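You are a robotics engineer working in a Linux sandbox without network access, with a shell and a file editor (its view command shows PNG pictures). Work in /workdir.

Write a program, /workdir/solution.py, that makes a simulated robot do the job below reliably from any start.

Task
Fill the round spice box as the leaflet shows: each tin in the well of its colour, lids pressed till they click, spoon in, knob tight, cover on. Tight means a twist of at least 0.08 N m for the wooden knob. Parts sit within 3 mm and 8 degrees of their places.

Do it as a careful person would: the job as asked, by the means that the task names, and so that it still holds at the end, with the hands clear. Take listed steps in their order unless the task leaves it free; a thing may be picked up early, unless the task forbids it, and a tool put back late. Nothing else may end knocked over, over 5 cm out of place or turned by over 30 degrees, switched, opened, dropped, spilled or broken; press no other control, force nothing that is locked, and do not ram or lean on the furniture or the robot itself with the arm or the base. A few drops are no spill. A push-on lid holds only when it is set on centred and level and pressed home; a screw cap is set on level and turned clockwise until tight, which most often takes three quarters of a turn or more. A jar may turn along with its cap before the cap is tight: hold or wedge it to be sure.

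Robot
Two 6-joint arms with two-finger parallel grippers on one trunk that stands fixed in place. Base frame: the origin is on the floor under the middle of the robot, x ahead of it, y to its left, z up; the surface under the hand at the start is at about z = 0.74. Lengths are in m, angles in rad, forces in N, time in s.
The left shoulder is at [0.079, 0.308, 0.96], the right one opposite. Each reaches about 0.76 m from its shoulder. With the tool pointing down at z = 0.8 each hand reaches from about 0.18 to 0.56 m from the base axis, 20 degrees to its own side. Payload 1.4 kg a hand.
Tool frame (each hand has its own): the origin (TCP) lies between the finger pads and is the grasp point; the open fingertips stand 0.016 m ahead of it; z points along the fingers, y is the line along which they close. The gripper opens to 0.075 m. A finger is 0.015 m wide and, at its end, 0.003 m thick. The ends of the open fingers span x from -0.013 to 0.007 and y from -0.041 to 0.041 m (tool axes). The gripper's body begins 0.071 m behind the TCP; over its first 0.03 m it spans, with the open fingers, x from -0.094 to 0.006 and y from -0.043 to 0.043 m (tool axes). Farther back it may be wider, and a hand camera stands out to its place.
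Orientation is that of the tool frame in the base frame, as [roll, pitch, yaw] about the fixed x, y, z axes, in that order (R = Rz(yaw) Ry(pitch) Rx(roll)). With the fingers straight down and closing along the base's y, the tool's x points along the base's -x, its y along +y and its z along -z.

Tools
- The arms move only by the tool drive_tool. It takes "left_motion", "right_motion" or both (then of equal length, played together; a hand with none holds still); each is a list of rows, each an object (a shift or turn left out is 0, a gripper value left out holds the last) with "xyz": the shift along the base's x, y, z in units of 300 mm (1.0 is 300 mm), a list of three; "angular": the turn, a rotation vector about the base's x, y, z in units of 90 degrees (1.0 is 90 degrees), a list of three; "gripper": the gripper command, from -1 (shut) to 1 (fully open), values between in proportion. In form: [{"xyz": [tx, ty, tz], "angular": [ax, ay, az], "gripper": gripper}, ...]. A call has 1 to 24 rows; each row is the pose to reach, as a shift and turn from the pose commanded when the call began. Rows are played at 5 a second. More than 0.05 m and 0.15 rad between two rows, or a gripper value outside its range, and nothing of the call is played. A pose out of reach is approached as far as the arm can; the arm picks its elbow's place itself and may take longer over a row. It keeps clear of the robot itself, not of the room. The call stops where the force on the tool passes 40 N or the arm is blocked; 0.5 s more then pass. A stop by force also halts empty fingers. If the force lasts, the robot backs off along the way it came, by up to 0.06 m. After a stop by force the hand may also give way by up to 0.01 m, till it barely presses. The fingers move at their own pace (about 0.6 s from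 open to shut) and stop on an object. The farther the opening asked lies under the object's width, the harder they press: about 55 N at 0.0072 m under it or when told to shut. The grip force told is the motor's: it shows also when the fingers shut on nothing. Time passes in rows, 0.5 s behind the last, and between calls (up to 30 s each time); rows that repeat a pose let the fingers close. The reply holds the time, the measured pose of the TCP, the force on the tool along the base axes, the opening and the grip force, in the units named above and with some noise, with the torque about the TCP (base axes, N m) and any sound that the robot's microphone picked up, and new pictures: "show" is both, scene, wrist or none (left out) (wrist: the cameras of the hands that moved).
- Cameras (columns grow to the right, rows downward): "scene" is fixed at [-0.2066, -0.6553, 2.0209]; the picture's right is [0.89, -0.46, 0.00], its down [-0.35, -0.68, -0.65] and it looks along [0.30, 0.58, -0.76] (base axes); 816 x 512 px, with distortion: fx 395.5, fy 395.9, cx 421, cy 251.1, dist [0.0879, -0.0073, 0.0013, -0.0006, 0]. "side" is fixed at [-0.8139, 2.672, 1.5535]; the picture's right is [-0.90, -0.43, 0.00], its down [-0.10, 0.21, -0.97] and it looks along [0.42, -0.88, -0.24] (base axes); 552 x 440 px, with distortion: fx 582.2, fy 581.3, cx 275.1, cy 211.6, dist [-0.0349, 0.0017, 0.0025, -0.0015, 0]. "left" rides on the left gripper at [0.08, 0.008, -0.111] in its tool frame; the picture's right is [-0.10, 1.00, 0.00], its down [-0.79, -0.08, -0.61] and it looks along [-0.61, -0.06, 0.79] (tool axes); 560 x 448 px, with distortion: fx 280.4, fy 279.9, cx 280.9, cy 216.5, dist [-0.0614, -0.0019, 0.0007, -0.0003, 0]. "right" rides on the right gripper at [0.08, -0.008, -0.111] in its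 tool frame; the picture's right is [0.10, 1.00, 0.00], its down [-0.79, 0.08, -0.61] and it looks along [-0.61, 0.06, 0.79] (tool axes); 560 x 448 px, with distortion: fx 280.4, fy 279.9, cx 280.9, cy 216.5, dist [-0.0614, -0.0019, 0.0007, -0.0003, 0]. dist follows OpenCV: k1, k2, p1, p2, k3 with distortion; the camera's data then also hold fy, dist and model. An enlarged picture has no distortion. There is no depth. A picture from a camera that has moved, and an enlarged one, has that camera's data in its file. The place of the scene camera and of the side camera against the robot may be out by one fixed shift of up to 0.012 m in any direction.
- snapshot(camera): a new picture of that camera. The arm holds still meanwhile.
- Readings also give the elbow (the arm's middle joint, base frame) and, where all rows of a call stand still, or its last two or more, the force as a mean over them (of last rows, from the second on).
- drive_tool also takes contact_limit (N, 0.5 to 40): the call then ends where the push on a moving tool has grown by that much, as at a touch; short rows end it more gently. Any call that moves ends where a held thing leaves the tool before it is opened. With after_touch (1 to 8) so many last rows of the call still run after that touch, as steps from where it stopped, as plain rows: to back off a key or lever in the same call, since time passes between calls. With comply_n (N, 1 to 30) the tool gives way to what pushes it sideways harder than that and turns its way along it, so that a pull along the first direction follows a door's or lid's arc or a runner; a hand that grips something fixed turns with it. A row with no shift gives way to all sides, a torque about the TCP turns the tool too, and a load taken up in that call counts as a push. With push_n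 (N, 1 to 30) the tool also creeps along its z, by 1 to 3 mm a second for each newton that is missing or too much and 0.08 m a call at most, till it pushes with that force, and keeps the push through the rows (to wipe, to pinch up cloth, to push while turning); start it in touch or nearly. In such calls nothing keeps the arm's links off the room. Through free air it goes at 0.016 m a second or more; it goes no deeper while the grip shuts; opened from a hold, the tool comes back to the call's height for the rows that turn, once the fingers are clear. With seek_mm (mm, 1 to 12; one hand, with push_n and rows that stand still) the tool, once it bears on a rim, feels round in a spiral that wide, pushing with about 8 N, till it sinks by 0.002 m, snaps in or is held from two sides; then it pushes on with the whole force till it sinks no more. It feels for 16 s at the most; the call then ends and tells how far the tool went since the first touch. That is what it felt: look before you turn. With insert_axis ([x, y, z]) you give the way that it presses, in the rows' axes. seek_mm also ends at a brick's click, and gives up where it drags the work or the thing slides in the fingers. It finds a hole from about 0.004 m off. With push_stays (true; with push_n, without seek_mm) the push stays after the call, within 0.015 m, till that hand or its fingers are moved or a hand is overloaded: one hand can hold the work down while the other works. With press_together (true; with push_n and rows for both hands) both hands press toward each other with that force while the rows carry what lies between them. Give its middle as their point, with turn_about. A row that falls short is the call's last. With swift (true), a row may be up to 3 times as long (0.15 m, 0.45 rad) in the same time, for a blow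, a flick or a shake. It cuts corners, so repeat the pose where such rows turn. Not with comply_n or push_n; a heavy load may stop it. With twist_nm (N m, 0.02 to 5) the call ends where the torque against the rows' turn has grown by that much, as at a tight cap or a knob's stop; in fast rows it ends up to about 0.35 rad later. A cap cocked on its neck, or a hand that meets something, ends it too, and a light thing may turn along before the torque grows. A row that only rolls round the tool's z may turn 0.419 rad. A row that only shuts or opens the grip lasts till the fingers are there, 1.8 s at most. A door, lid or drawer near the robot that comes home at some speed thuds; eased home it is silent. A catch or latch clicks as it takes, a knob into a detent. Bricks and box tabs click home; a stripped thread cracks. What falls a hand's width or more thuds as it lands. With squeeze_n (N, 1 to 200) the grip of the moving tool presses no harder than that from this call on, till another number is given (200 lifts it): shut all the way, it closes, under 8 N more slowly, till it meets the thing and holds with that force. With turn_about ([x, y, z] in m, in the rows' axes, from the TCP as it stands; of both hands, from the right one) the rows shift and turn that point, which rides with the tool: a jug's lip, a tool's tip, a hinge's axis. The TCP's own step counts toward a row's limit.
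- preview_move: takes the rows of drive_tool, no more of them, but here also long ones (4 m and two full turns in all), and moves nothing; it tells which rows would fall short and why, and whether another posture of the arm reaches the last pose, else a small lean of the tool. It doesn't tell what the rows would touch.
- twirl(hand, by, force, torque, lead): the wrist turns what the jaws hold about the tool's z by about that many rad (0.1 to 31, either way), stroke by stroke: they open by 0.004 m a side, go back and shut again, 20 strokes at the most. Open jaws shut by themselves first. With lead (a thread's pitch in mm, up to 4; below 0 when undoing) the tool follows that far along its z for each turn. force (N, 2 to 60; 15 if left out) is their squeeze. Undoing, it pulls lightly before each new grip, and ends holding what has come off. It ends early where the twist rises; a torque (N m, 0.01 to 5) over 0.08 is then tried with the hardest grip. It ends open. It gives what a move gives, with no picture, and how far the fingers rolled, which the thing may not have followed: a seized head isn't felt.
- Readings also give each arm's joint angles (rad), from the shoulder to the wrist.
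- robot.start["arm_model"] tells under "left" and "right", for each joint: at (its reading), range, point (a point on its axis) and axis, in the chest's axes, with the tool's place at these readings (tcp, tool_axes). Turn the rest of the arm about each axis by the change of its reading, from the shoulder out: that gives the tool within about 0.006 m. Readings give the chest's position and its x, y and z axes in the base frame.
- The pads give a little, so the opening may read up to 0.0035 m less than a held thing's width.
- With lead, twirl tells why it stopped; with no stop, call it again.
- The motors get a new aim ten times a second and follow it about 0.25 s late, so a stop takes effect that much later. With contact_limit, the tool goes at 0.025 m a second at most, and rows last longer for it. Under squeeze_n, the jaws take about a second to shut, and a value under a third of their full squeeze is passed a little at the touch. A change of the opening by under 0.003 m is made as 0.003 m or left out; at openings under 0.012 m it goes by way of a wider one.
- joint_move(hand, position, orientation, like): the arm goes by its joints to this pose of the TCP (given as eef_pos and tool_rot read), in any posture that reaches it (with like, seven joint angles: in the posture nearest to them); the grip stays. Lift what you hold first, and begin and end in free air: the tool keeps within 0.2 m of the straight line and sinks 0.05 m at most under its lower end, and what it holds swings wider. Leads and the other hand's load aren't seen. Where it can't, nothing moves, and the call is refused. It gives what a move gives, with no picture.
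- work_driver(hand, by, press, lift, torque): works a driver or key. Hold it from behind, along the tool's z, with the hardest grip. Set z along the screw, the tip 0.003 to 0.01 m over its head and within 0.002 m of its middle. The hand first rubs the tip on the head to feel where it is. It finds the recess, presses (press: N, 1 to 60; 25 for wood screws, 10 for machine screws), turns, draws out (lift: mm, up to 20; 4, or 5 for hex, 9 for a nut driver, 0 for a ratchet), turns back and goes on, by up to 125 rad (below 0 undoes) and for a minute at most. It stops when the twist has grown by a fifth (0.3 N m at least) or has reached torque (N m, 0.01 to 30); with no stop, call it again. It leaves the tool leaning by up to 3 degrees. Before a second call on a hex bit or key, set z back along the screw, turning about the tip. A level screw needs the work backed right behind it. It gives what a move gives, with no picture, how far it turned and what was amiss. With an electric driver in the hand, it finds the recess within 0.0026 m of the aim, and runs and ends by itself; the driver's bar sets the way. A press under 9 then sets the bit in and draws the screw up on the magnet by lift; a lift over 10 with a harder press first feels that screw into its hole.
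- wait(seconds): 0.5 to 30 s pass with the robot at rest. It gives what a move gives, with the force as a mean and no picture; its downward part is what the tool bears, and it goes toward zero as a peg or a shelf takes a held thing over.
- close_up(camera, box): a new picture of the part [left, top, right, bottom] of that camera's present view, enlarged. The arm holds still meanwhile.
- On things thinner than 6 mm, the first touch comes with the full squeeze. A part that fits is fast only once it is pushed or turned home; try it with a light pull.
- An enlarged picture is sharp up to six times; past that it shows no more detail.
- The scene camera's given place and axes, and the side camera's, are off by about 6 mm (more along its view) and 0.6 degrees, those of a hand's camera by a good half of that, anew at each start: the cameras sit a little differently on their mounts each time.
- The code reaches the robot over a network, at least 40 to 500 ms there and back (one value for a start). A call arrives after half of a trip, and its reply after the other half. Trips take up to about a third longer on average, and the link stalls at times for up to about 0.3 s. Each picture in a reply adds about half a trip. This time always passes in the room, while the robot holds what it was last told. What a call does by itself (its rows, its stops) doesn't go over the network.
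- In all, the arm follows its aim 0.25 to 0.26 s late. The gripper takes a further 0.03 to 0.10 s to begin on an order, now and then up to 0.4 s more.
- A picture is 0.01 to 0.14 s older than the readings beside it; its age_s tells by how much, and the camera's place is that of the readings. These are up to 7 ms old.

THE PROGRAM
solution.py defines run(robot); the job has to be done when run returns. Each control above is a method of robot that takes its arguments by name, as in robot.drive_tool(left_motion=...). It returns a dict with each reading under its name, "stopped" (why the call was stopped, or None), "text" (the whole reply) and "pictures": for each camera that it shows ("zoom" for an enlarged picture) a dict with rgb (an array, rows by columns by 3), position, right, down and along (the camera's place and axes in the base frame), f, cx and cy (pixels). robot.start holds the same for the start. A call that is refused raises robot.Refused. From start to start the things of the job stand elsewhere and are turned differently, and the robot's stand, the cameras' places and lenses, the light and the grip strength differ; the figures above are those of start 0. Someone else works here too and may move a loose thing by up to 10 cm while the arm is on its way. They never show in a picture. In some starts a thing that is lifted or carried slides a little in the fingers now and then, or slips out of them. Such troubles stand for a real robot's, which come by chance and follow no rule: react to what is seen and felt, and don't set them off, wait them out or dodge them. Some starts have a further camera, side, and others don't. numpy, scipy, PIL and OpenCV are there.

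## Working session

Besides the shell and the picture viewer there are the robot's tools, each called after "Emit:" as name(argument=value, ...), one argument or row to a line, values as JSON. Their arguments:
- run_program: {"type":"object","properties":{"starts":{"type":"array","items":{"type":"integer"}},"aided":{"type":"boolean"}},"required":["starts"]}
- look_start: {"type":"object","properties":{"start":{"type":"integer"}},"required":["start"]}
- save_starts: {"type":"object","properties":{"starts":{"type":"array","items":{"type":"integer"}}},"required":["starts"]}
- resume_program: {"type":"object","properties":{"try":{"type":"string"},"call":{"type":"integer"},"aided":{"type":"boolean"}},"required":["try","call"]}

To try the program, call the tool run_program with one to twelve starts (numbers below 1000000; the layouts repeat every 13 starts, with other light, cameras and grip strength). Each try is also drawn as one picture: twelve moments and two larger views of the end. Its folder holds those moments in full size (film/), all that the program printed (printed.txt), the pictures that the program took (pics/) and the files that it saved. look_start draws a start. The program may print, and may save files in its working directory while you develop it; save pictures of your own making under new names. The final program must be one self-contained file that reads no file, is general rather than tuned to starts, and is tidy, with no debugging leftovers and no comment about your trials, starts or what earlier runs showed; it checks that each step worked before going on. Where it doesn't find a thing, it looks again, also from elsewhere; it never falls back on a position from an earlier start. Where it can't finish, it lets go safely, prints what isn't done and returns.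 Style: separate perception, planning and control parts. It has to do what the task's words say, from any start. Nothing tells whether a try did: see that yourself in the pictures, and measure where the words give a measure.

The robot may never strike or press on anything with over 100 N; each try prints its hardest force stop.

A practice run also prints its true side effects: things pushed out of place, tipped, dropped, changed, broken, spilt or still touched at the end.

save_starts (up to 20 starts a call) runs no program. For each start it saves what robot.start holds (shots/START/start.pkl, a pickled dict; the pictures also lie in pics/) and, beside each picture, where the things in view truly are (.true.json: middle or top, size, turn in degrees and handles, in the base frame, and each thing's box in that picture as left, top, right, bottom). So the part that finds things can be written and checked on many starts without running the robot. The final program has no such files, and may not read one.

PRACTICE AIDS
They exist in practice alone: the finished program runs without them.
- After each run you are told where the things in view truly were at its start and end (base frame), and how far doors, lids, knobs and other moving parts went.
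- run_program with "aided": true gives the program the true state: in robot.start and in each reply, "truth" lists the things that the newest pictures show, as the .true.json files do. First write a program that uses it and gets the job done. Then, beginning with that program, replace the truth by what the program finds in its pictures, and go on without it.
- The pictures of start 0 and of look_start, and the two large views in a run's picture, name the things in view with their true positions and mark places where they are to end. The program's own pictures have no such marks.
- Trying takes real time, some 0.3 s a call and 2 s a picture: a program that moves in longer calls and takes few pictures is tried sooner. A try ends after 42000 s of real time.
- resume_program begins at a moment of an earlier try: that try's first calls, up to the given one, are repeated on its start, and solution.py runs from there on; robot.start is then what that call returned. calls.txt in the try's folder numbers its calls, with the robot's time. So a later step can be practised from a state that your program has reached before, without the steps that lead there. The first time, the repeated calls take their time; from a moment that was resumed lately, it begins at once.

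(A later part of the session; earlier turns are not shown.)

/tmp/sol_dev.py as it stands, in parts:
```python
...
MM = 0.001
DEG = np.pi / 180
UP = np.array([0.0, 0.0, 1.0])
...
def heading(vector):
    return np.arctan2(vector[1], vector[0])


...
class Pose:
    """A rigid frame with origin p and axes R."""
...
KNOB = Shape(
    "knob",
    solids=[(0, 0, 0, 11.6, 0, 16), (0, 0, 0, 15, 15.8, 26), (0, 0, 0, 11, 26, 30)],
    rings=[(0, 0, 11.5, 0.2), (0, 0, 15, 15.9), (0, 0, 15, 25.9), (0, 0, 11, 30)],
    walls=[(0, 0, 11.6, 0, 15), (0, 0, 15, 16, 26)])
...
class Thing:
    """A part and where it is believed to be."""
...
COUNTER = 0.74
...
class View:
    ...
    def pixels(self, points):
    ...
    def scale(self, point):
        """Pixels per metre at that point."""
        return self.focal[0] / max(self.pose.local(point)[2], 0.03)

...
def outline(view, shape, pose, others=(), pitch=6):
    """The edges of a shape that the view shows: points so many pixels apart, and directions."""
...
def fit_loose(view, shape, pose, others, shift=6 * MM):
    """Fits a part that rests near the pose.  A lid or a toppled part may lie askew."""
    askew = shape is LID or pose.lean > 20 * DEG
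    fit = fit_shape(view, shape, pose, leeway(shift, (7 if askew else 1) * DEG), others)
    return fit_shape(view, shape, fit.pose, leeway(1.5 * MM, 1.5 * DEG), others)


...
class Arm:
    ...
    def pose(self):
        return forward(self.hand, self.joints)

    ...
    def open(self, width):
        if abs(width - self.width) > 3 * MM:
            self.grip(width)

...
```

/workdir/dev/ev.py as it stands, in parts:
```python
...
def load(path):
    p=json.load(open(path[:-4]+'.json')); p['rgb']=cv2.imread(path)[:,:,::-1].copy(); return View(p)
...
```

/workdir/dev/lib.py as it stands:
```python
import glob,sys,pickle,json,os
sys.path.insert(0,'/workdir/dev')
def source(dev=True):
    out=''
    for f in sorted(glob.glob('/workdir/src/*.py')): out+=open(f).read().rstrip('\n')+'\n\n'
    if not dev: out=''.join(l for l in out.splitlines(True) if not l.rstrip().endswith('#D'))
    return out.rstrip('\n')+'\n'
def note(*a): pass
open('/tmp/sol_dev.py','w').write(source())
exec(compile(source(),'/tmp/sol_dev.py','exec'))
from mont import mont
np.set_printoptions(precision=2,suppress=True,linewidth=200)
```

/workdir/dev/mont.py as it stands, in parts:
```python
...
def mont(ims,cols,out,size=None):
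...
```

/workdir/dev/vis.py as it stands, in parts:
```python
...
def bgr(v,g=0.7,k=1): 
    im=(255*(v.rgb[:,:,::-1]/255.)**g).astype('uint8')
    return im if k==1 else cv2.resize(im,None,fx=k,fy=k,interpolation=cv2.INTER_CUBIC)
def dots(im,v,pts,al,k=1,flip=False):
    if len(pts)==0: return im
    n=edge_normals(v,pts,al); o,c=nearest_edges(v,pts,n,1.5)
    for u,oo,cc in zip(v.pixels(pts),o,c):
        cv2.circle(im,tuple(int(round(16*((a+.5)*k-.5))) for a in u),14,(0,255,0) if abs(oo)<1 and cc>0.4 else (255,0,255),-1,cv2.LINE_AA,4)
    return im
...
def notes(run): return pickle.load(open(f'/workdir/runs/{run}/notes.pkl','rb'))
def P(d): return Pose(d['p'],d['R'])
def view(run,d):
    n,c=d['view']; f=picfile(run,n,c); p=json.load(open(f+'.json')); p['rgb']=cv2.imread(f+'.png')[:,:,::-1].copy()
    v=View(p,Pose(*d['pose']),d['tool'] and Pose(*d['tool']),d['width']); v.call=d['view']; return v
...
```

```bash
cd /workdir && cat src/50_job.py; cat dev/build.py; cat dev/x_end.py; cat dev/plans.py; ls dev; ls; ls shots
```

```text
PRESSES = (12, 18, 24, 30, 35, 35)  # rising forces with which a lid is pressed until it clicks
TIGHT = 0.14                        # twist beyond that of the loose knob, well over what is asked
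FARTHEST_GRIP = 0.68                # from an arm's base, for a lid
FILLING = (0, 1, 6, 2, 5, 3, 4)     # the order of the wells


class Job:
    """The steps of the job."""

    def __init__(self, robot):
        self.crew = Crew(robot)
        self.scene = self.crew.scene
        self.wells = []     # the spice of each well
        self.troubles = Trouble, robot.Refused
        self.patience = 10  # how many more tries may fail

    # ---- taking and putting down

    def find(self, shape, name=None):
        """A loose part of that kind, at best one that is held; it is searched for if none is known."""
        def known():
            return [part for part in self.scene.loose(shape) if name in (None, part.name)
                    and (shape is not TIN or self.scene.count(TIN) == PARTS[TIN])]

        if not self.crew.search(known):
            raise Trouble(f"no {name or shape.name} is to be seen")
        return min(known(), key=lambda part: (self.crew.holder(part) is None,
                                              apart(part.pose.p, self.scene.box.pose.p)))

    def fetch(self, thing, seat):
        """Takes a part with a grip that suits its seat.  Returns the arm that holds it."""
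        for _ in range(4):
            if arm := self.crew.holder(thing):
                return arm
            hand, tilt, spot = plan_grip(self.scene, thing, seat)
            note("plan", thing, hand, tilt / DEG, spot)  #D
            arm = self.crew.arms[hand]
            try:
                self.reach(arm, thing, pinched(thing.shape, tilt))
            except Stopped:
                thing.bad_grips += (hand, tilt),
                raise
            self.close_on(arm, thing)
            self.scene.take_up(thing)
            arm.move(arm.pose.raised(28 * MM))
            if spot is not None:
                self.set_down(arm, spot)
        raise Trouble(f"no grip on the {thing} suits its seat")

    def draw_nearer(self, lid):
        """Drags a lid within reach of a grip."""
        arm = min(self.crew.arms.values(), key=lambda arm: apart(ARM_BASE[arm.hand], lid.pose.p))
        if apart(ARM_BASE[arm.hand], lid.pose.p) > FARTHEST_GRIP:
            poses = plan_drag(self.scene, arm.hand, lid)
            arm.grip(0)
            self.crew.travel(arm, poses[0].raised(30 * MM))
            self.crew.inspect(arm, lid)
            poses = plan_drag(self.scene, arm.hand, lid)
            arm.move(poses[0].raised(8 * MM))
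            arm.move(poses[0].raised(-3 * MM), 0.03, free=False)
            note("drag", arm.pose, lid)  #D
            arm.follow([line(arm.pose, poses[-1].raised(-3 * MM))], 0.04, False, 2)
            note("drag", arm.pose, lid)  #D
            lid.pose = lid.pose.moved(poses[-1].p - poses[0].p)
            arm.move(arm.pose.raised(30 * MM), free=False)

    def tool_for(self, arm, thing, pose, in_hand, play, near=None):
        obstacles = self.scene.obstacles(thing)
        obstacles.floor = min(obstacles.floor, pose.p[2])
        tool = best_tool(arm.hand, HOLDS[thing.shape], pose, in_hand, obstacles, play, near)[1]
        if tool is None:
            raise Trouble(f"no room for the {arm.hand} hand with the {thing}")
        return tool

    def reach(self, arm, thing, in_hand):
        """Brings the open fingers round a part."""
        hold = HOLDS[thing.shape]
        arm.open(hold.width + REACHING)
        grasp = self.tool_for(arm, thing, thing.pose, in_hand, REACHING)
        for _ in range(3):
            planned = grasp
            self.crew.travel(arm, grasp.raised(max(64 * MM - hold.height, 32 * MM)))
            self.crew.inspect(arm, thing)
            grasp = self.tool_for(arm, thing, thing.pose, in_hand, REACHING, planned)
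            if np.linalg.norm(turn_of(grasp.R @ planned.R.T)) < 20 * DEG:
                break
        above = grasp.raised(24 * MM)
        arm.follow([line(arm.pose, above), line(above, grasp)], 0.06)
        arm.settle(grasp, PINCH, (2.5 * MM, 3 * DEG, 10 * DEG))

    def close_on(self, arm, thing, effort=1.0):
        hold = HOLDS[thing.shape]
        arm.grip(0, effort * hold.squeeze)
        note("gripped", arm.hand, arm.width, arm.pose, thing)  #D
        if abs(arm.width - hold.width + 1.5 * MM) > 3.5 * MM:
            arm.grip(hold.width + REACHING)
            raise Trouble(f"the fingers did not close on the {thing}")
        in_hand = arm.pose.inverse() @ thing.pose
        in_hand.p[1] -= in_hand.place(hold.height * UP)[1]
        arm.load, arm.in_hand = thing, in_hand

    def release(self, arm, play):
        thing = arm.load
        arm.bear()
        self.scene.move(thing, arm.pose @ arm.in_hand)
        arm.load = None
        arm.grip(HOLDS[thing.shape].width + play)

    def set_down(self, arm, spot):
        thing = arm.load
        tool = self.tool_for(arm, thing, spot, arm.in_hand, REACHING)
        self.crew.travel(arm, tool.raised(18 * MM))
        arm.move(tool.raised(-11 * MM), 0.03, free=False)
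        self.release(arm, REACHING)
        arm.move(arm.pose.raised(28 * MM))

    # ---- fitting

    def sight(self, arm, base, seat, shift):
        """Measures the held part and what takes it.  Returns the seat's pose."""
        thing, scene = arm.load, self.scene
        guess = arm.pose @ arm.in_hand
        skins = [pose.place(thing.shape.skin) for pose in (guess, base.pose @ seat)]
        view = arm.look_at(np.vstack(skins), 30 * MM)
        scene.move(thing, guess)
        held = fit_held(view, thing, scene.without(thing))
        note("held", view, thing, held)  #D
        if held.match < 0.42:
            raise Trouble(f"the {thing} is not seen in the hand")
        scene.move(thing, held.pose)
        arm.in_hand = arm.pose.inverse() @ held.pose
        self.crew.measure(view, base, shift)
        return base.pose @ seat

    def line_up(self, arm, base, seat):
        """Brings the held part just over its seat, and into the seat's mouth.  Returns the tool pose
        that takes it home."""
        thing, hold = arm.load, HOLDS[arm.load.shape]
        for _ in range(3):
            tool = self.tool_for(arm, thing, base.pose @ seat, arm.in_hand, RELEASING)
            self.crew.travel(arm, tool.raised(hold.hover), 0.2)
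            planned = arm.in_hand
            pose = self.sight(arm, base, seat, 4 * MM)
            if np.linalg.norm(arm.in_hand.p - planned.p) < 4 * MM and arm.in_hand.axis @ planned.axis > 0.995:
                break

        def tool_over(height):
            held = arm.pose @ arm.in_hand
            R = pose.R if thing.shape.has_yaw else turn(turn_between(held.axis, pose.axis)) @ held.R
            return Pose(pose.place(height * UP), R) @ arm.in_hand.inverse()

        for step in range(14):
            foot = arm.pose.place(arm.in_hand.p)
            gap = pose.local(foot)[2] - hold.depth
            tolerance = np.array([0.85 * MM, hold.lean, 6 * DEG]) * (1 + 0.1 * step)
            if not MM < gap < 12 * MM or apart(foot, pose.p) > 8 * MM:
                swing = jacobian(arm.hand, arm.joints, foot)[:3, 1]
                arm.move(tool_over(hold.depth).moved(5 * MM * swing / swing[2]), 0.04)
            elif arm.correct(tool_over(hold.depth), arm.in_hand.p, tolerance, dipping=True):
                arm.heard = ""
                arm.dip(gap + min(hold.depth, 7 * MM))
                note("dipped", pose.local(arm.pose.place(arm.in_hand.p)) / MM)  #D
                return tool_over(0)
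            pose = self.sight(arm, base, seat, 1.5 * MM)
        raise Trouble(f"the {thing} could not be lined up")

    def leave_in(self, arm, base, seat):
        """Lets go of a part that was put in, and checks it against its seat."""
        thing, scene = arm.load, self.scene
        self.release(arm, RELEASING)
        arm.move(arm.pose.raised(28 * MM))
        scene.move(thing, base.pose @ seat)
        view = arm.look_at(thing.pose.place(thing.shape.skin), 40 * MM)
        self.crew.measure(view, base, 2.5 * MM)
        scene.move(thing, base.pose @ seat)
        fit = fit_seated(view, thing, HOLDS[thing.shape].depth, scene.without(thing))
        note("seated", view, thing, fit)  #D
        if not sits(fit, thing.pose):
            scene.move(thing, fit.pose)
            if fit.match < SURE:
                scene.lose(thing)
            raise Trouble(f"the {thing} does not sit in its place")
        thing.seat = base

    def press(self, arm, forces):
        """Presses the held part down, ever harder until it clicks.  Tells whether it did."""
        for force in forces:
            if "snap" not in arm.heard:
                arm.bear(force, arm.in_hand.p)
                note("pressed", force, arm.heard, arm.readings[f"{arm.hand}_contact_force"])  #D
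        return "snap" in arm.heard

    def screw(self, arm, cover, angle, force, parts):
        """Turns the held knob clockwise, bearing down so that the cover stays.  Yields the twist
        after each part of the stroke."""
        stroke = spin(arm.hand, arm.pose, arm.pose.place(arm.in_hand.p), -angle,
                      self.scene.obstacles(cover))
        ends = np.linspace(0, len(stroke) - 1, parts + 1).round().astype(int)
        for first, last in zip(ends, ends[1:]):
            if last > first:
                arm.follow([stroke[first:last + 1]], 0.14, False, force)
                note("screw", force, arm.twist)  #D
                yield arm.twist

    def wind_back(self, arm, knob, cover, tilt):
        """Lets go of the knob, turns the open hand back round it, and measures how high it stands."""
        scene = self.scene
        self.release(arm, 20 * MM)
        tool = Pose(knob.pose.p, turn((arm.pose.yaw + np.pi) * UP)) @ pinched(KNOB, tilt).inverse()
        arm.follow([[arm.pose, *spin(arm.hand, tool, knob.pose.p, 4.5, scene.obstacles(cover))]], 0.14)
        view = arm.look()
        fit = fit_loose(view, KNOB, knob.pose, [], 3 * MM)
        under = fit_nearest(view, cover, [(cover.pose, leeway(k * MM, DEG)) for k in (1.5, 4, 8)], [knob])
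        offset = (under.pose @ KNOB_SEAT).local(fit.pose.p)
        note("knob", view, fit, under, offset / MM)  #D
        if under.match < 0.5:
            scene.lose(cover)
            raise Trouble("the cover is not where it was")
        cover.pose, knob.pose = under.pose, fit.pose
        if fit.match < 0.5 or np.hypot(*offset[:2]) > 7 * MM:
            knob.seat, knob.lost = None, fit.match < 0.5
            raise Trouble("the knob is not on its stud")
        return offset[2]

    # ---- the steps

    def look_round(self):
        self.wells = self.crew.calibrate()
        self.crew.survey()

    def put_tin(self, well):
        box, seat = self.scene.box, WELL_SEATS[well]
        arm = self.fetch(self.find(TIN, self.wells[well]), box.pose @ seat)
        arm.move(self.line_up(arm, box, seat).raised(-3 * MM), 0.04, free=False)
        self.leave_in(arm, box, seat)

    def put_lid(self, well):
        box, seat = self.scene.box, WELL_SEATS[well] @ LID_SEAT
        lid = self.find(LID)
        self.draw_nearer(lid)
        arm = self.fetch(lid, box.pose @ seat)
        self.line_up(arm, box, seat)
        if not self.press(arm, PRESSES):
            raise Trouble("the lid did not click")
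        self.leave_in(arm, box, seat)

    def put_spoon(self):
        scene, box = self.scene, self.scene.box
        if not scene.count(SPOON):
            holder = self.find(HOLDER)
            scene.things.append(Thing(SPOON, Pose(holder.pose.p, SPOON_SEAT.R), seat=holder))
        if not self.crew.search(lambda: scene.of(SPOON)):
            raise Trouble("the spoon is not to be seen")
        arm = self.fetch(scene.of(SPOON)[0], box.pose @ SPOON_SEAT)
        arm.move(self.line_up(arm, box, SPOON_SEAT).raised(-1 * MM), 0.04, free=False)
        self.leave_in(arm, box, SPOON_SEAT)

    def put_knob(self):
        scene, cover = self.scene, self.find(COVER)
        if scene.fitted(cover):
            knob, = scene.fitted(cover)
            hand, tilt, _ = plan_grip(scene, knob, knob.pose)
            arm = self.crew.arms[hand]
            self.reach(arm, knob, pinched(KNOB, tilt))
            self.close_on(arm, knob)
        else:
            knob = self.find(KNOB)
            arm = self.fetch(knob, cover.pose @ KNOB_SEAT)
            self.line_up(arm, cover, KNOB_SEAT)
            knob.seat, tilt = cover, np.pi - arm.pose.lean
        loose, strained, effort, height = [[0.1], [0.1], [0.1]], 0, 1.0, 0.0
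        for _ in range(30):
            twists = []
            for twist, usual in zip(self.screw(arm, cover, 4.5, 7 * effort, 3), loose):
                twists.append(twist)
                strained = strained + 1 if twist > np.median(usual) + TIGHT else 0
                if strained >= 2:
                    break
            before, height = height, self.wind_back(arm, knob, cover, tilt)
            if min(before, height) > 8.5 * MM:
                knob.seat = None
                raise Trouble("the knob does not catch on its stud")
            if strained >= 2 and height < MM:
                return arm.move(arm.pose.raised(28 * MM))
            if height > 0.5 * MM:
                strained = 0
                for twist, usual in zip(twists, loose):
                    usual.append(twist)
            elif height < -0.2 * MM:
                effort = min(effort + 0.2, 1.8)
            self.close_on(arm, knob, effort)
        raise Trouble("the knob does not get tight")

    def put_cover(self):
        box, cover = self.scene.box, self.find(COVER)
        arm = self.fetch(cover, box.pose @ COVER_SEAT)
        arm.move(self.line_up(arm, box, COVER_SEAT).raised(-2 * MM), 0.03, free=False)
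        self.press(arm, (8, 16))
        next(self.screw(arm, cover, 8 * DEG, 5, 1), None)
        self.leave_in(arm, box, COVER_SEAT)

    # ---- the whole

    def recover(self, keep):
        """Brings the working hand clear after a trouble.  It keeps its load, or else puts it down."""
        scene = self.scene
        for arm in self.crew.arms.values():
            if arm in self.crew.parked and arm.load is None:
                continue
            arm.bear()
            if arm.load is not None and arm.is_empty:
                scene.move(arm.load, arm.pose @ arm.in_hand)
                scene.lose(arm.load)
                arm.load = None
            elif arm.load is not None and arm.load.seat is not None:
                self.release(arm, REACHING)
            self.crew.back_off(arm)
            if arm.load is not None and not keep:
                self.set_down(arm, resting_place(scene, arm.hand, arm.load, arm.in_hand))

    def attempt(self, step):
        """Does a step, with further tries if need be.  Tells whether it is done."""
        for keep in (True, False, True, False)[:self.patience]:
            try:
                for base in self.scene.things:
                    if base.lost and base.shape in (BOX, COVER):
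                        self.crew.relocate(base)
                step()
                checkpoint(self)  #D
                return True
            except self.troubles as trouble:
                print(f"Trouble: {trouble}.")
                self.patience -= 1
                note("trouble", str(trouble))  #D
            try:
                self.recover(keep)
            except self.troubles as trouble:
                print(f"Trouble while recovering: {trouble}.")
                note("trouble", str(trouble))  #D
        return False

    def stages(self):
        """The steps by name, in stages; within a stage their order is free."""
        return [{"finding the parts": self.look_round},
                {f"the tin of well {well + 1}": partial(self.put_tin, well) for well in FILLING},
                {f"the lid of well {well + 1}": partial(self.put_lid, well) for well in FILLING},
                {"the spoon": self.put_spoon}, {"the knob": self.put_knob}, {"the cover": self.put_cover}]

    def work(self, stages):
        """Does the stages in their order.  Returns the names of the steps that are not done."""
        for k, stage in enumerate(stages):
            for _ in range(2):
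                stage = {name: step for name, step in stage.items() if not self.attempt(step)}
            if stage:
                return [name for rest in (stage, *stages[k + 1:]) for name in rest]
        return []

    def clear_hands(self):
        for _ in range(3):
            try:
                self.recover(keep=False)
                for arm in self.crew.arms.values():
                    self.crew.park(arm)
                return
            except self.troubles as trouble:
                print(f"Trouble while clearing the hands: {trouble}.")


def run(robot):
    job = Job(robot)
    undone = job.work(job.stages())
    job.clear_hands()
    print(f"Not done: {', '.join(undone)}." if undone else "The spice box is filled and covered.")
import sys,glob
def source(dev=True):
    out=''
    for f in sorted(glob.glob('/workdir/src/*.py')): out+=open(f).read().rstrip('\n')+'\n\n'
    if not dev: out=''.join(l for l in out.splitlines(True) if not l.rstrip().endswith('#D'))
    return out.rstrip('\n')+'\n'
if __name__=='__main__':
    if sys.argv[1:]==['final']: s=source(False)
    else: s=source()+''.join('\n'+open(f).read() for f in sys.argv[1:])+open('/workdir/dev/hook.py').read()
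    compile(s,'solution.py','exec'); open('/workdir/solution.py','w').write(s); print(len(s.splitlines()),'lines')
def experiment(robot):
    job=Job(robot); job.patience=4; st=job.stages(); scene=job.scene
    def far():
        lid=max(scene.loose(LID),key=lambda t:t.pose.p[0])
        if lid.pose.p[0]>0.76:
            near=[l for l in scene.loose(LID) if l is not lid and l.pose.p[0]>0.68]
            for l in near+[lid]:
                job.draw_nearer(l)
                job.set_down(a:=job.fetch(l,scene.box.pose@LID_SEAT),resting_place(scene,a.hand,l,a.in_hand))
    print(job.work([st[0],{'far':far},st[4],st[5]])); job.clear_hands()
import sys; sys.path.insert(0,'/workdir/dev')
from vis import *
import lib
def build(k):
    T=[]
    for c in ('scene','left','right','side'):
        try:
            for t in json.load(open(f'/workdir/shots/{k}/pics/000_{c}.true.json'))['things']:
                if not any(t['name']==u['name'] and np.allclose(t['centre'],u['centre'],atol=0.003) for u in T): T.append(t)
        except FileNotFoundError: pass
    s=Scene(); b=[t for t in T if t['name'].startswith('round')][0]
    s.things=[Thing(BOX,Pose((*b['centre'][:2],COUNTER),turn((b['yaw']+90)*DEG*UP)))]
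    s.things.append(Thing(LEAFLET,Pose(s.box.pose.p+(0.18,-0.01,0))))
    for t in T:
        sh={'tin':TIN,'lid':LID,'cover':COVER,'knob':KNOB,'spoon':HOLDER}.get(t['name'].split()[-1])
        if sh: s.things.append(Thing(sh,Pose((*t['centre'][:2],t['foot_top_z'][0])),t['name'].split()[0] if sh is TIN else ''))
    return s
lib.roughness=lambda views,places: np.where((places[:,0]>0.2)&(np.abs(places[:,1])<0.6),0.05,1)
def trial(s,thing,base,seat,out):
    for _ in range(3):
        try:
            hand,tilt,spot=plan_grip(s,thing,base.pose@seat); hold=HOLDS[thing.shape]; ih=pinched(thing.shape,tilt); ob=s.obstacles(thing); ob.floor=min(ob.floor,thing.pose.p[2])
            m,g=best_tool(hand,hold,thing.pose,ih,ob,REACHING)
            route(hand,stance(hand,45*DEG,0.22),g.raised(max(64*MM-hold.height,32*MM)),s.obstacles(),hold.width+REACHING)
            m2,t=best_tool(hand,hold,spot or base.pose@seat,ih,ob,RELEASING)
            route(hand,g.raised(0.028),t.raised(0.018 if spot else hold.hover),ob,hold.width,ih.place(thing.shape.skin))
            if spot or tilt<0 or min(m,m2)<4 or thing.shape in (COVER,KNOB): out.append(f'{thing}({thing.pose.p[0]:.2f},{thing.pose.p[1]:.2f}){hand[0]}{tilt/DEG:.0f}{"R" if spot else ""}[{m:.0f},{m2:.0f}]')
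            if thing.shape is KNOB:
                p=(base.pose@seat).p; a=spin(hand,t,p,4.5,s.obstacles(base)); out.append('stroke %d'%(5*len(spin(hand,a[-1],p,-4.5,s.obstacles(base)))))
            s.take_up(thing)
            if spot is None: break
            s.move(thing,spot)
        except Trouble as e: out.append(f'!!{thing}{thing.pose.p[:2]} {e}'); break
    s.move(thing,base.pose@seat); thing.seat=base
for k in map(int,sys.argv[1:]):
    s=build(k); out=[]; box=s.box
    names=['turmeric','mint','cumin','mustard','coriander','chili','salt']
    for w in FILLING:
        t=[t for t in s.loose(TIN) if t.name==names[w]]
        if t: trial(s,t[0],box,WELL_SEATS[w],out)
        else: s.things.append(Thing(TIN,box.pose@WELL_SEATS[w],seat=box))
    for w in FILLING:
        if s.loose(LID):
            l=min(s.loose(LID),key=lambda t:apart(t.pose.p,box.pose.p))
            if min(apart(b,l.pose.p) for b in ARM_BASE.values())>FARTHEST_GRIP:
                ps=plan_drag(s,'left',l); route('left',stance('left',45*DEG,0.22),ps[0].raised(0.04),s.obstacles(),0); out.append(f'drag {inverse("left",ps[0])/DEG}'); l.pose=l.pose.moved(ps[-1].p-ps[0].p)
            trial(s,l,box,WELL_SEATS[w]@LID_SEAT,out)
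    if s.of(HOLDER):
        sp=Thing(SPOON,Pose(s.of(HOLDER)[0].pose.p,SPOON_SEAT.R),seat=s.of(HOLDER)[0]); s.things.append(sp); trial(s,sp,box,SPOON_SEAT,out)
    c=s.of(COVER)[0]
    if not s.of(KNOB): s.things.append(Thing(KNOB,Pose((0.3,-0.5,COUNTER))))
    trial(s,s.of(KNOB)[0],c,KNOB_SEAT,out); trial(s,c,box,COVER_SEAT,out)
    print(k,' '.join(out),flush=True)
aimlog.py
base.py
boxfit.py
build.py
cal.py
chain.py
dbg.py
ed.py
ev.py
fing.py
fric.py
hook.py
kin.py
knobpics.py
lib.py
log.py
map.py
meas.py
mont.py
pics.py
plans.py
plant.pkl
plant.py
play.py
refine.py
robust.py
stiff.py
t1.py
vis.py
x_body.py
x_dither.py
x_end.py
x_job.py
x_knob.py
x_rest.py
x_survey.py
dev
pics
runs
shots
solution.py
src
start0
v
0
1
10
11
12
15
2
21
28
3
34
4
47
5
6
7
8
9
```

```bash
cd /workdir && python - <<'E'
import json,glob
for k in range(13):
    seen=[]
    for c in ('scene','left','right','side'):
        try:
            for t in json.load(open(f'shots/{k}/pics/000_{c}.true.json'))['things']:
                if 'knob' in t['name'] or 'spoon' in t['name'] or 'cover' in t['name']:
                    s={a:b for a,b in t.items() if a!='box'}
                    if s['name'] not in [x['name'] for x in seen]: seen.append(s)
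        except FileNotFoundError: pass
    print(k)
    for s in seen: print('   ',json.dumps(s)[:330])
E
ls runs; ls runs/024*; cat dev/vis.py dev/hook.py dev/pics.py
```

```text
0
    {"name": "spice spoon", "centre": [0.439, -0.38, 0.777], "size": [0.016, 0.009, 0.059], "yaw": -90.0, "tilt": 0, "foot_top_z": [0.748, 0.807]}
    {"name": "glazed box cover", "centre": [0.479, -0.245, 0.779], "size": [0.19, 0.19, 0.062], "yaw": -90.0, "tilt": 0, "foot_top_z": [0.748, 0.81]}
1
    {"name": "spice spoon", "centre": [0.389, -0.43, 0.777], "size": [0.016, 0.009, 0.059], "yaw": -90.0, "tilt": 0, "foot_top_z": [0.748, 0.807]}
    {"name": "glazed box cover", "centre": [0.429, -0.295, 0.779], "size": [0.19, 0.19, 0.062], "yaw": -90.0, "tilt": 0, "foot_top_z": [0.748, 0.81]}
2
    {"name": "spice spoon", "centre": [0.539, -0.48, 0.777], "size": [0.016, 0.009, 0.059], "yaw": -90.0, "tilt": 0, "foot_top_z": [0.748, 0.807]}
    {"name": "glazed box cover", "centre": [0.579, -0.345, 0.779], "size": [0.19, 0.19, 0.062], "yaw": -90.0, "tilt": 0, "foot_top_z": [0.748, 0.81]}
3
    {"name": "spice spoon", "centre": [0.443, -0.528, 0.777], "size": [0.016, 0.009, 0.059], "yaw": -89.0, "tilt": 0, "foot_top_z": [0.748, 0.807]}
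    {"name": "glazed box cover", "centre": [0.481, -0.393, 0.779], "size": [0.19, 0.19, 0.062], "yaw": -89.0, "tilt": 0, "foot_top_z": [0.748, 0.81]}
4
    {"name": "spice spoon", "centre": [0.432, -0.364, 0.777], "size": [0.016, 0.009, 0.059], "yaw": -91.0, "tilt": 0, "foot_top_z": [0.748, 0.807]}
    {"name": "glazed box cover", "centre": [0.474, -0.229, 0.779], "size": [0.19, 0.19, 0.062], "yaw": -91.0, "tilt": 0, "foot_top_z": [0.748, 0.81]}
5
    {"name": "spice spoon", "centre": [0.429, -0.36, 0.777], "size": [0.016, 0.009, 0.059], "yaw": -86.0, "tilt": 0, "foot_top_z": [0.748, 0.807]}
    {"name": "glazed box cover", "centre": [0.46, -0.223, 0.779], "size": [0.19, 0.19, 0.062], "yaw": -86.0, "tilt": 0, "foot_top_z": [0.748, 0.81]}
6
    {"name": "spice spoon", "centre": [0.424, -0.494, 0.777], "size": [0.016, 0.009, 0.059], "yaw": -87.0, "tilt": 0, "foot_top_z": [0.748, 0.807]}
    {"name": "glazed box cover", "centre": [0.456, -0.357, 0.779], "size": [0.19, 0.19, 0.062], "yaw": -87.0, "tilt": 0, "foot_top_z": [0.748, 0.81]}
7
    {"name": "spice spoon", "centre": [0.479, -0.368, 0.777], "size": [0.016, 0.009, 0.059], "yaw": -89.0, "tilt": 0, "foot_top_z": [0.748, 0.807]}
    {"name": "glazed box cover", "centre": [0.517, -0.232, 0.779], "size": [0.19, 0.19, 0.062], "yaw": -89.0, "tilt": 0, "foot_top_z": [0.748, 0.81]}
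8
    {"name": "spice spoon", "centre": [0.49, -0.374, 0.777], "size": [0.016, 0.009, 0.059], "yaw": -91.0, "tilt": 0, "foot_top_z": [0.748, 0.807]}
    {"name": "glazed box cover", "centre": [0.532, -0.239, 0.779], "size": [0.19, 0.19, 0.062], "yaw": -91.0, "tilt": 0, "foot_top_z": [0.748, 0.81]}
9
    {"name": "spice spoon", "centre": [0.489, -0.33, 0.777], "size": [0.016, 0.009, 0.059], "yaw": -90.0, "tilt": 0, "foot_top_z": [0.748, 0.807]}
    {"name": "glazed box cover", "centre": [0.483, -0.156, 0.779], "size": [0.19, 0.19, 0.062], "yaw": 170.0, "tilt": 0, "foot_top_z": [0.748, 0.81]}
10
    {"name": "spice spoon", "centre": [0.372, -0.497, 0.777], "size": [0.016, 0.009, 0.059], "yaw": -92.0, "tilt": 0, "foot_top_z": [0.748, 0.807]}
    {"name": "glazed box cover", "centre": [0.418, -0.364, 0.779], "size": [0.19, 0.19, 0.062], "yaw": -92.0, "tilt": 0, "foot_top_z": [0.748, 0.81]}
11
    {"name": "spice spoon", "centre": [0.414, -0.43, 0.777], "size": [0.016, 0.009, 0.059], "yaw": -94.0, "tilt": 0, "foot_top_z": [0.748, 0.807]}
    {"name": "glazed box cover", "centre": [0.463, -0.298, 0.779], "size": [0.19, 0.19, 0.062], "yaw": -94.0, "tilt": 0, "foot_top_z": [0.748, 0.81]}
12
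    {"name": "spice spoon", "centre": [0.388, -0.461, 0.777], "size": [0.016, 0.009, 0.059], "yaw": -90.0, "tilt": 0, "foot_top_z": [0.748, 0.807]}
    {"name": "glazed box cover", "centre": [0.427, -0.326, 0.779], "size": [0.19, 0.19, 0.062], "yaw": -90.0, "tilt": 0, "foot_top_z": [0.748, 0.81]}
002_start0
003_start0
004_start0
005_start0
006_start0
007_start0
008_start0
008_start2
009_start0
009_start10
009_start8
010_start0
011_start12
011_start2
011_start5
011_start8
012_start12
012_start2
012_start8
013_start0
014_start0
015_start0
016_start0
017_start0
018_start0
019_start0
019_start1
020_start1
022_start2
022_start8
023_start2
023_start8
024_start3
024_start4
024_start7
024_start9
runs/024_start3:
calls.txt
ck_116.pkl
ck_136.pkl
ck_154.pkl
ck_177.pkl
ck_200.pkl
ck_223.pkl
ck_241.pkl
ck_268.pkl
ck_285.pkl
ck_304.pkl
ck_325.pkl
ck_347.pkl
ck_370.pkl
ck_393.pkl
ck_417.pkl
ck_98.pkl
film
film.png
notes.pkl
pics
printed.txt
solution.py

runs/024_start4:
calls.txt
ck_100.pkl
ck_118.pkl
ck_136.pkl
ck_156.pkl
ck_174.pkl
ck_192.pkl
ck_213.pkl
ck_235.pkl
ck_255.pkl
ck_275.pkl
ck_293.pkl
ck_312.pkl
ck_336.pkl
ck_359.pkl
ck_382.pkl
ck_494.pkl
ck_523.pkl
ck_82.pkl
film
film.png
notes.pkl
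pics
printed.txt
solution.py

runs/024_start7:
calls.txt
ck_104.pkl
ck_130.pkl
ck_148.pkl
ck_167.pkl
ck_191.pkl
ck_209.pkl
ck_248.pkl
ck_270.pkl
ck_291.pkl
ck_314.pkl
ck_334.pkl
ck_354.pkl
ck_374.pkl
ck_393.pkl
ck_86.pkl
film
film.png
notes.pkl
pics
printed.txt
solution.py

runs/024_start9:
calls.txt
ck_108.pkl
ck_124.pkl
ck_146.pkl
ck_180.pkl
ck_210.pkl
ck_226.pkl
ck_243.pkl
ck_269.pkl
ck_289.pkl
ck_312.pkl
ck_334.pkl
ck_352.pkl
ck_369.pkl
ck_392.pkl
ck_418.pkl
ck_530.pkl
ck_551.pkl
ck_84.pkl
film
film.png
notes.pkl
pics
printed.txt
solution.py
from lib import *
def tool_pose(r,h): return Pose(r[h+'_eef_pos'],Rotation.from_euler('xyz',r[h+'_tool_rot']).as_matrix())
def cam_pose(p): return Pose(p['position'],Rotation.from_matrix(np.array([p['right'],p['down'],p['along']]).T).as_matrix())
def bgr(v,g=0.7,k=1): 
    im=(255*(v.rgb[:,:,::-1]/255.)**g).astype('uint8')
    return im if k==1 else cv2.resize(im,None,fx=k,fy=k,interpolation=cv2.INTER_CUBIC)
def dots(im,v,pts,al,k=1,flip=False):
    if len(pts)==0: return im
    n=edge_normals(v,pts,al); o,c=nearest_edges(v,pts,n,1.5)
    for u,oo,cc in zip(v.pixels(pts),o,c):
        cv2.circle(im,tuple(int(round(16*((a+.5)*k-.5))) for a in u),14,(0,255,0) if abs(oo)<1 and cc>0.4 else (255,0,255),-1,cv2.LINE_AA,4)
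    return im
def label(im,t,y=14): 
    cv2.putText(im,t,(4,y),0,0.45,(0,0,0),3,cv2.LINE_AA); cv2.putText(im,t,(4,y),0,0.45,(255,255,255),1,cv2.LINE_AA); return im
def notes(run): return pickle.load(open(f'/workdir/runs/{run}/notes.pkl','rb'))
def P(d): return Pose(d['p'],d['R'])
def view(run,d):
    n,c=d['view']; f=picfile(run,n,c); p=json.load(open(f+'.json')); p['rgb']=cv2.imread(f+'.png')[:,:,::-1].copy()
    v=View(p,Pose(*d['pose']),d['tool'] and Pose(*d['tool']),d['width']); v.call=d['view']; return v
def truth(k): return json.load(open(f'/workdir/shots/{k%13}/pics/000_left.true.json'))['things']

@cache
def picmap(run):
    calls=[n[0] for n in notes(run) if n[1]=='call' and n[2] in('snapshot','close_up')]
    files=sorted((f[:-4] for f in glob.glob(f'/workdir/runs/{run}/pics/*.png') if not os.path.basename(f).startswith('000')),key=lambda f:int(os.path.basename(f).split('_')[0]))
    if len(files)!=len(calls): print('picture count differs',len(files),len(calls))
    return dict(zip(calls[::-1],files[::-1]))
def picfile(run,n,c): return f'/workdir/runs/{run}/pics/000_{c}' if n==0 else picmap(run)[n]
SH={s.name:s for s in (BOX,TIN,LID,KNOB,COVER,HOLDER,SPOON,LEAFLET)}
def TH(d): return Thing(SH[d['shape']],P(d),d['name'],d['colour'])
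def calls(run): return {n[0]:n for n in notes(run) if n[1]=='call'}
def raw(r,h):
    q=np.array(r[h+'_joint angles'])[[0,1,3,4,5,6]]; s=-1 if h=='left' else 1
    return np.array([s*q[0],q[1],q[2],q[3],s*(q[4]-np.pi/2),s*q[5]])
def aims_of(run):
    C=calls(run); cur={}; out={}
    for k in sorted(C):
        n=C[k]
        if n[2]=='joint_move': cur[n[3]['hand']]=Pose(n[3]['position'],Rotation.from_euler('xyz',n[3]['orientation']).as_matrix())
        if n[2]=='drive_tool':
            key=[x for x in n[3] if x.endswith('motion')][0]; h=key[:-7]; o=cur.get(h)
            if o is None: continue
            ps=[o.moved(np.array(r.get('xyz',[0,0,0]))*0.3,np.array(r.get('angular',[0,0,0]))*np.pi/2) for r in n[3][key]]
            out[k]=(h,inverse(h,o),np.array([inverse(h,p) for p in ps])); cur[h]=ps[-1]
    return out
def restore(run,call):
    import lib
    class U(pickle.Unpickler):
        def persistent_load(s,i): return None if i[0]=='robot' else Exception if i[0]=='refused' else getattr(lib,i[1])
    return U(open(f'/workdir/runs/{run}/ck_{call}.pkl','rb')).load()

import pickle as _pickle, traceback as _traceback, time as _time
NOTES=[]; CALLS=[0]
def _plain(x):
    if isinstance(x,View): return dict(view=x.call,pose=(x.pose.p,x.pose.R),tool=None if x.tool is None else (x.tool.p,x.tool.R),width=x.width)
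    if isinstance(x,Pose): return dict(p=x.p,R=x.R)
    if isinstance(x,Fit): return dict(p=x.pose.p,R=x.pose.R,match=x.match,count=x.count)
    if isinstance(x,Thing): return dict(shape=x.shape.name,p=x.pose.p,R=x.pose.R,name=x.name,colour=x.colour,seated=x.seat is not None)
    if isinstance(x,Shape): return x.name
    if isinstance(x,np.ndarray): return x.copy()
    if isinstance(x,(list,tuple)): return [_plain(y) for y in x]
    if isinstance(x,dict): return {_plain(k):_plain(y) for k,y in x.items()}
    if x is None or isinstance(x,(str,int,float,np.generic)): return x
    return str(x)
def note(tag,*a): NOTES.append((CALLS[0],tag,*_plain(a)))
_init=View.__init__
def _vinit(self,picture,*a,**k): _init(self,picture,*a,**k); self.call=picture.get('call')
View.__init__=_vinit
class _Rec:
    def __init__(s,robot):
        s._r=robot; s.start=robot.start; s.Refused=robot.Refused
        for k,p in s.start.get('pictures',{}).items(): p['call']=(0,k)
    def __getattr__(s,name):
        f=getattr(s._r,name)
        def call(**k):
            r=f(**k); CALLS[0]+=1
            for c,p in r.get('pictures',{}).items(): p['call']=(CALLS[0],c)
            NOTES.append((CALLS[0],'call',name,k,{a:b for a,b in r.items() if a!='pictures'})); return r
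        return call
_run=globals().get('experiment') or run
def run(robot):
    t=_time.time(); np.set_printoptions(precision=2,suppress=True,linewidth=200)
    try: _run(_Rec(robot))
    except Exception: print(_traceback.format_exc()[-1500:])
    finally:
        _pickle.dump(NOTES,open('notes.pkl','wb')); print('calls',CALLS[0],'real s %.0f cpu %.0f'%(_time.time()-t,_time.process_time()))
class _P(_pickle.Pickler):
    def persistent_id(s,o):
        if isinstance(o,type) and o.__name__=='Refused': return ('refused',)
        if isinstance(o,Shape): return ('g',[k for k,v in globals().items() if v is o][0])
        if isinstance(o,_Rec): return ('robot',)
        if isinstance(o,type) and globals().get(o.__name__) is o and o.__module__==View.__module__: return ('g',o.__name__)
def checkpoint(job,tag=''):
    for v in job.scene.views:
        v.blurred={}
        for k in ('tone','slopes','warmth','gripper_mask'): v.__dict__.pop(k,None)
    with open(f'ck_{CALLS[0]}.pkl','wb') as f: _P(f).dump(job) if len(job.scene.loose(TIN))==7 else None
    note('checkpoint',tag)
def restore(robot,run,call):
    class U(_pickle.Unpickler):
        def persistent_load(s,i): return robot if i[0]=='robot' else robot.Refused if i[0]=='refused' else globals()[i[1]]
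    job=U(open(f'/workdir/runs/{run}/ck_{call}.pkl','rb')).load(); return job
import sys; sys.path.insert(0,'/workdir/dev')
from vis import *
def draw(run,call,tag,k=1.0,which=-1,dotted=True):
    n=[n for n in notes(run) if n[0]==call and n[1]==tag][which]; v=view(run,n[2]); im=bgr(v,0.7,k)
    if tag=='discover':
        if n[6]: dots(im,v,*outline(v,SH[n[6]['shape']],P(n[6]),(),8/k),k)
        return label(im,f'{call} {n[3]} {n[4]:.2f}')
    if tag=='look': return label(im,f'{call}')
    if tag=='knob': return label(im,f'{call}')
    sh=SH[n[3]['shape']]
    if dotted: dots(im,v,*outline(v,sh,P(n[4]),[TH(t) for t in n[5]+n[6]] if tag=='base' else (),10/k),k)
    return label(im,f"{run[4:]} {call} {tag} m{n[4]['match']:.2f} n{n[4]['count']}")
if __name__=='__main__':
    ims=[]
    for a in sys.argv[2:]:
        r,c,t,*w=a.split(':'); ims.append(draw(r,int(c),t,which=int(w[0]) if w else -1))
    mont(ims,int(sys.argv[1]),'v/a.png')
```

```bash
cd /workdir && python - <<'E'
import sys; sys.path.insert(0,'/workdir/dev')
from vis import *
for run in ['018_start0','019_start1','023_start2','024_start3','024_start4','024_start7','023_start8','024_start9','011_start5','011_start12','009_start10']:
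    try: N=notes(run)
    except Exception as e: print(run,e); continue
    for n in N:
        if n[1]=='scene':
            try:
                for t in n[2]:
                    if t['shape'] in('knob','cover'): print(run,t['shape'],t['p'].round(3),'lean',round(P(t).lean/DEG),'head',round(heading(P(t).axis)/DEG))
            except Exception as e: print(run,'?',e)
E
cat dev/mont.py dev/lib.py dev/log.py
```

```text
019_start1 cover [ 0.43 -0.3   0.75] lean 0 head 36
019_start1 knob [ 0.19 -0.44  0.74] lean 1 head 53
023_start2 cover [ 0.58 -0.34  0.75] lean 0 head 125
023_start2 knob [ 0.62 -0.61  0.75] lean 74 head 151
024_start3 cover [ 0.48 -0.39  0.75] lean 0 head 110
024_start3 knob [ 0.34 -0.61  0.73] lean 1 head 60
024_start4 cover [ 0.47 -0.24  0.75] lean 0 head -174
024_start4 knob [ 0.5  -0.41  0.74] lean 0 head 109
024_start7 cover [ 0.51 -0.23  0.75] lean 0 head 57
024_start7 knob [ 0.34 -0.26  0.75] lean 0 head 49
023_start8 cover [ 0.54 -0.23  0.75] lean 0 head 107
023_start8 knob [ 0.28 -0.16  0.74] lean 0 head 129
024_start9 knob [ 0.33 -0.16  0.74] lean 0 head -8
024_start9 cover [ 0.49 -0.14  0.75] lean 0 head -96
011_start5 Ran out of input
011_start12 Ran out of input
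import sys,cv2,numpy as np
def mont(ims,cols,out,size=None):
    ims=[cv2.imread(i) if isinstance(i,str) else i for i in ims]
    if size: ims=[cv2.resize(i,size,interpolation=cv2.INTER_AREA if size[0]<i.shape[1] else cv2.INTER_CUBIC) for i in ims]
    h=max(i.shape[0] for i in ims); w=max(i.shape[1] for i in ims)
    rows=(len(ims)+cols-1)//cols
    M=np.zeros((rows*h,cols*w,3),np.uint8)
    for k,i in enumerate(ims):
        M[(k//cols)*h:(k//cols)*h+i.shape[0],(k%cols)*w:(k%cols)*w+i.shape[1]]=i
    cv2.imwrite(out,M)
if __name__=='__main__':
    mont(sys.argv[3:],int(sys.argv[1]),sys.argv[2])
import glob,sys,pickle,json,os
sys.path.insert(0,'/workdir/dev')
def source(dev=True):
    out=''
    for f in sorted(glob.glob('/workdir/src/*.py')): out+=open(f).read().rstrip('\n')+'\n\n'
    if not dev: out=''.join(l for l in out.splitlines(True) if not l.rstrip().endswith('#D'))
    return out.rstrip('\n')+'\n'
def note(*a): pass
open('/tmp/sol_dev.py','w').write(source())
exec(compile(source(),'/tmp/sol_dev.py','exec'))
from mont import mont
np.set_printoptions(precision=2,suppress=True,linewidth=200)
import sys; sys.path.insert(0,'/workdir/dev')
from vis import *
np.set_printoptions(precision=1,suppress=True,linewidth=220)
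def f2(a): return np.array2string(np.array(a),precision=2,suppress_small=True,max_line_width=200)
def show(run,lo=0,hi=99999,tags=None):
    for n in notes(run):
        if not lo<=n[0]<=hi or (tags and n[1] not in tags): continue
        c,t,*a=n
        if t=='call':
            if tags: print(c,a[0],'t',a[2].get('time_s'),[l for l in a[2]['text'].split('\n') if not l.startswith(('left','right','chest','time'))])
        elif t in('look','calibrate'): pass
        elif t=='follow':
            if tags: print(c,t,a[0][0],f2(a[1]),a[2].astype(int),a[4])
        elif t=='discover':
            if tags or a[4] is None: print(c,t,a[1],'%.2f'%a[2],a[3]['p']/MM,a[4] and a[4]['shape'])
        elif t=='scene':
            if tags: print(c,[(x['name'] or x['shape'],*(x['p']/MM).round().astype(int).tolist()) for x in a[0]])
        elif t=='plan': print(c,t,a[0]['name'] or a[0]['shape'],a[0]['p']/MM,a[1],'%.0f'%a[2],a[3] and a[3]['p']/MM)
        elif t in('inspect','held','base','seated'):
            d=a[2]['p']-a[1]['p']; print(c,t,a[1]['name'] or a[1]['shape'],'m %.2f n %d'%(a[2]['match'],a[2]['count']),'d',d/MM,'lean',turn_between(UP,a[2]['R'][:,2])[:2]/DEG)
        elif t=='gripped': print(c,t,a[0],'w %.1f'%(a[1]/MM),'pinch at',(P(a[2]).place(PINCH)-a[3]['p'])/MM,'q',(inverse(a[0],P(a[2]))/DEG).round())
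        elif t=='knob': print(c,t,'%.2f %.2f'%(a[1]['match'],a[2]['match']),a[3])
        elif t=='jog': print(c,t,f2(a[1]),'->',f2(a[2]))
        else: print(c,t,*a)
if __name__=='__main__':
    a=sys.argv; show(a[1],int(a[2]) if a[2:] else 0,int(a[3]) if a[3:] else 99999,a[4].split(',') if a[4:] else None)
```

```bash
cd /workdir && python - <<'E'
import sys; sys.path.insert(0,'/workdir/dev')
from vis import *
ims=[]
for run in ['024_start3','024_start7','024_start4','023_start2']:
  for n in notes(run):
    if (n[1]=='discover' and n[6] and n[6]['shape']=='knob') or (n[1]=='inspect' and n[3]['shape']=='knob'):
        v=view(run,n[2]); p=P(n[6] if n[1]=='discover' else n[4]); t=Thing(KNOB,p)
        f0=fit_loose(v,KNOB,p,[])
        ray=t.middle-v.pose.p; mid=v.pose.p+ray*(COUNTER+18*MM-v.pose.p[2])/ray[2]
        f1=fit_loose(v,KNOB,Pose(mid+15*MM*UP,np.diag([1,-1,-1.])),[]) 
        print(run,n[0],n[1],'%.2f %d'%(f0.match,f0.count),f0.pose.p/MM,round(f0.pose.lean/DEG),'| inv %.2f %d'%(f1.match,f1.count),f1.pose.p/MM,round(f1.pose.lean/DEG))
        if run=='024_start3':
            im=bgr(v,0.7); c=v.pixels(t.middle).astype(int); r=int(0.03*v.scale(t.middle))
            im2=dots(im.copy(),v,*outline(v,KNOB,f1.pose,(),8))
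            for i in (im,im2): ims.append(cv2.resize(cv2.getRectSubPix(i,(2*r,2*r),tuple(map(float,c))),(360,360),interpolation=cv2.INTER_CUBIC))
mont(ims[:8],4,'v/a.png')
E
python - <<'E'
import json
for k in range(13):
    out=set()
    for c in ('scene','left','right','side'):
        try:
            for t in json.load(open(f'/workdir/shots/{k}/pics/000_{c}.true.json'))['things']:
                if t.get('tilt'): out.add((t['name'],t['tilt']))
        except FileNotFoundError: pass
    print(k,out)
E
```

```text
024_start3 65 discover 0.67 108 [ 716.48 -301.41  739.26] 58 | inv 0.58 120 [ 683.88 -306.98  764.22] 136
024_start3 76 discover 0.64 174 [ 339.41 -611.54  730.05] 1 | inv 0.86 166 [ 340.06 -611.79  770.87] 179
024_start3 420 inspect 0.59 155 [ 333.66 -609.74  744.51] 3 | inv 0.82 144 [ 337.39 -611.21  770.15] 179
024_start3 437 discover 0.66 174 [ 340.09 -611.52  730.04] 0 | inv 0.90 163 [ 340.51 -611.87  770.91] 179
024_start3 440 inspect 0.67 142 [ 336.73 -613.15  729.05] 1 | inv 0.79 143 [ 337.08 -612.68  770.37] 179
024_start3 588 discover 0.67 229 [183.73  10.97 765.9 ] 87 | inv 0.40 178 [184.     5.75 770.81] 173
024_start7 38 discover 0.90 206 [ 343.   -256.27  747.02] 0 | inv 0.57 188 [ 351.83 -257.83  761.85] 179
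024_start4 52 discover 0.85 205 [ 498.87 -407.9   745.17] 0 | inv 0.55 192 [ 500.77 -409.83  772.26] 179
024_start4 385 inspect 0.89 147 [ 494.79 -407.45  743.78] 1 | inv 0.54 133 [ 498.99 -407.24  769.12] 179
023_start2 57 discover 0.76 162 [ 615.55 -611.3   749.42] 74 | inv 0.43 145 [ 584.68 -590.37  769.58] 134
023_start2 82 inspect 0.87 94 [ 617.01 -612.72  752.49] 75 | inv 0.43 142 [ 602.97 -603.4   767.36] 163
023_start2 92 inspect 0.87 144 [ 411.14 -409.36  746.38] 1 | inv 0.58 128 [ 414.76 -409.96  773.17] 179
0 {('clear lid', 1)}
1 {('clear lid', 1), ('clear lid', 7)}
2 {('clear lid', 7)}
3 set()
4 {('clear lid', 7)}
5 {('clear lid', 7)}
6 {('clear lid', 7)}
7 {('clear lid', 1)}
8 {('clear lid', 7)}
9 set()
10 set()
11 {('clear lid', 1), ('clear lid', 7)}
12 {('clear lid', 15)}
```

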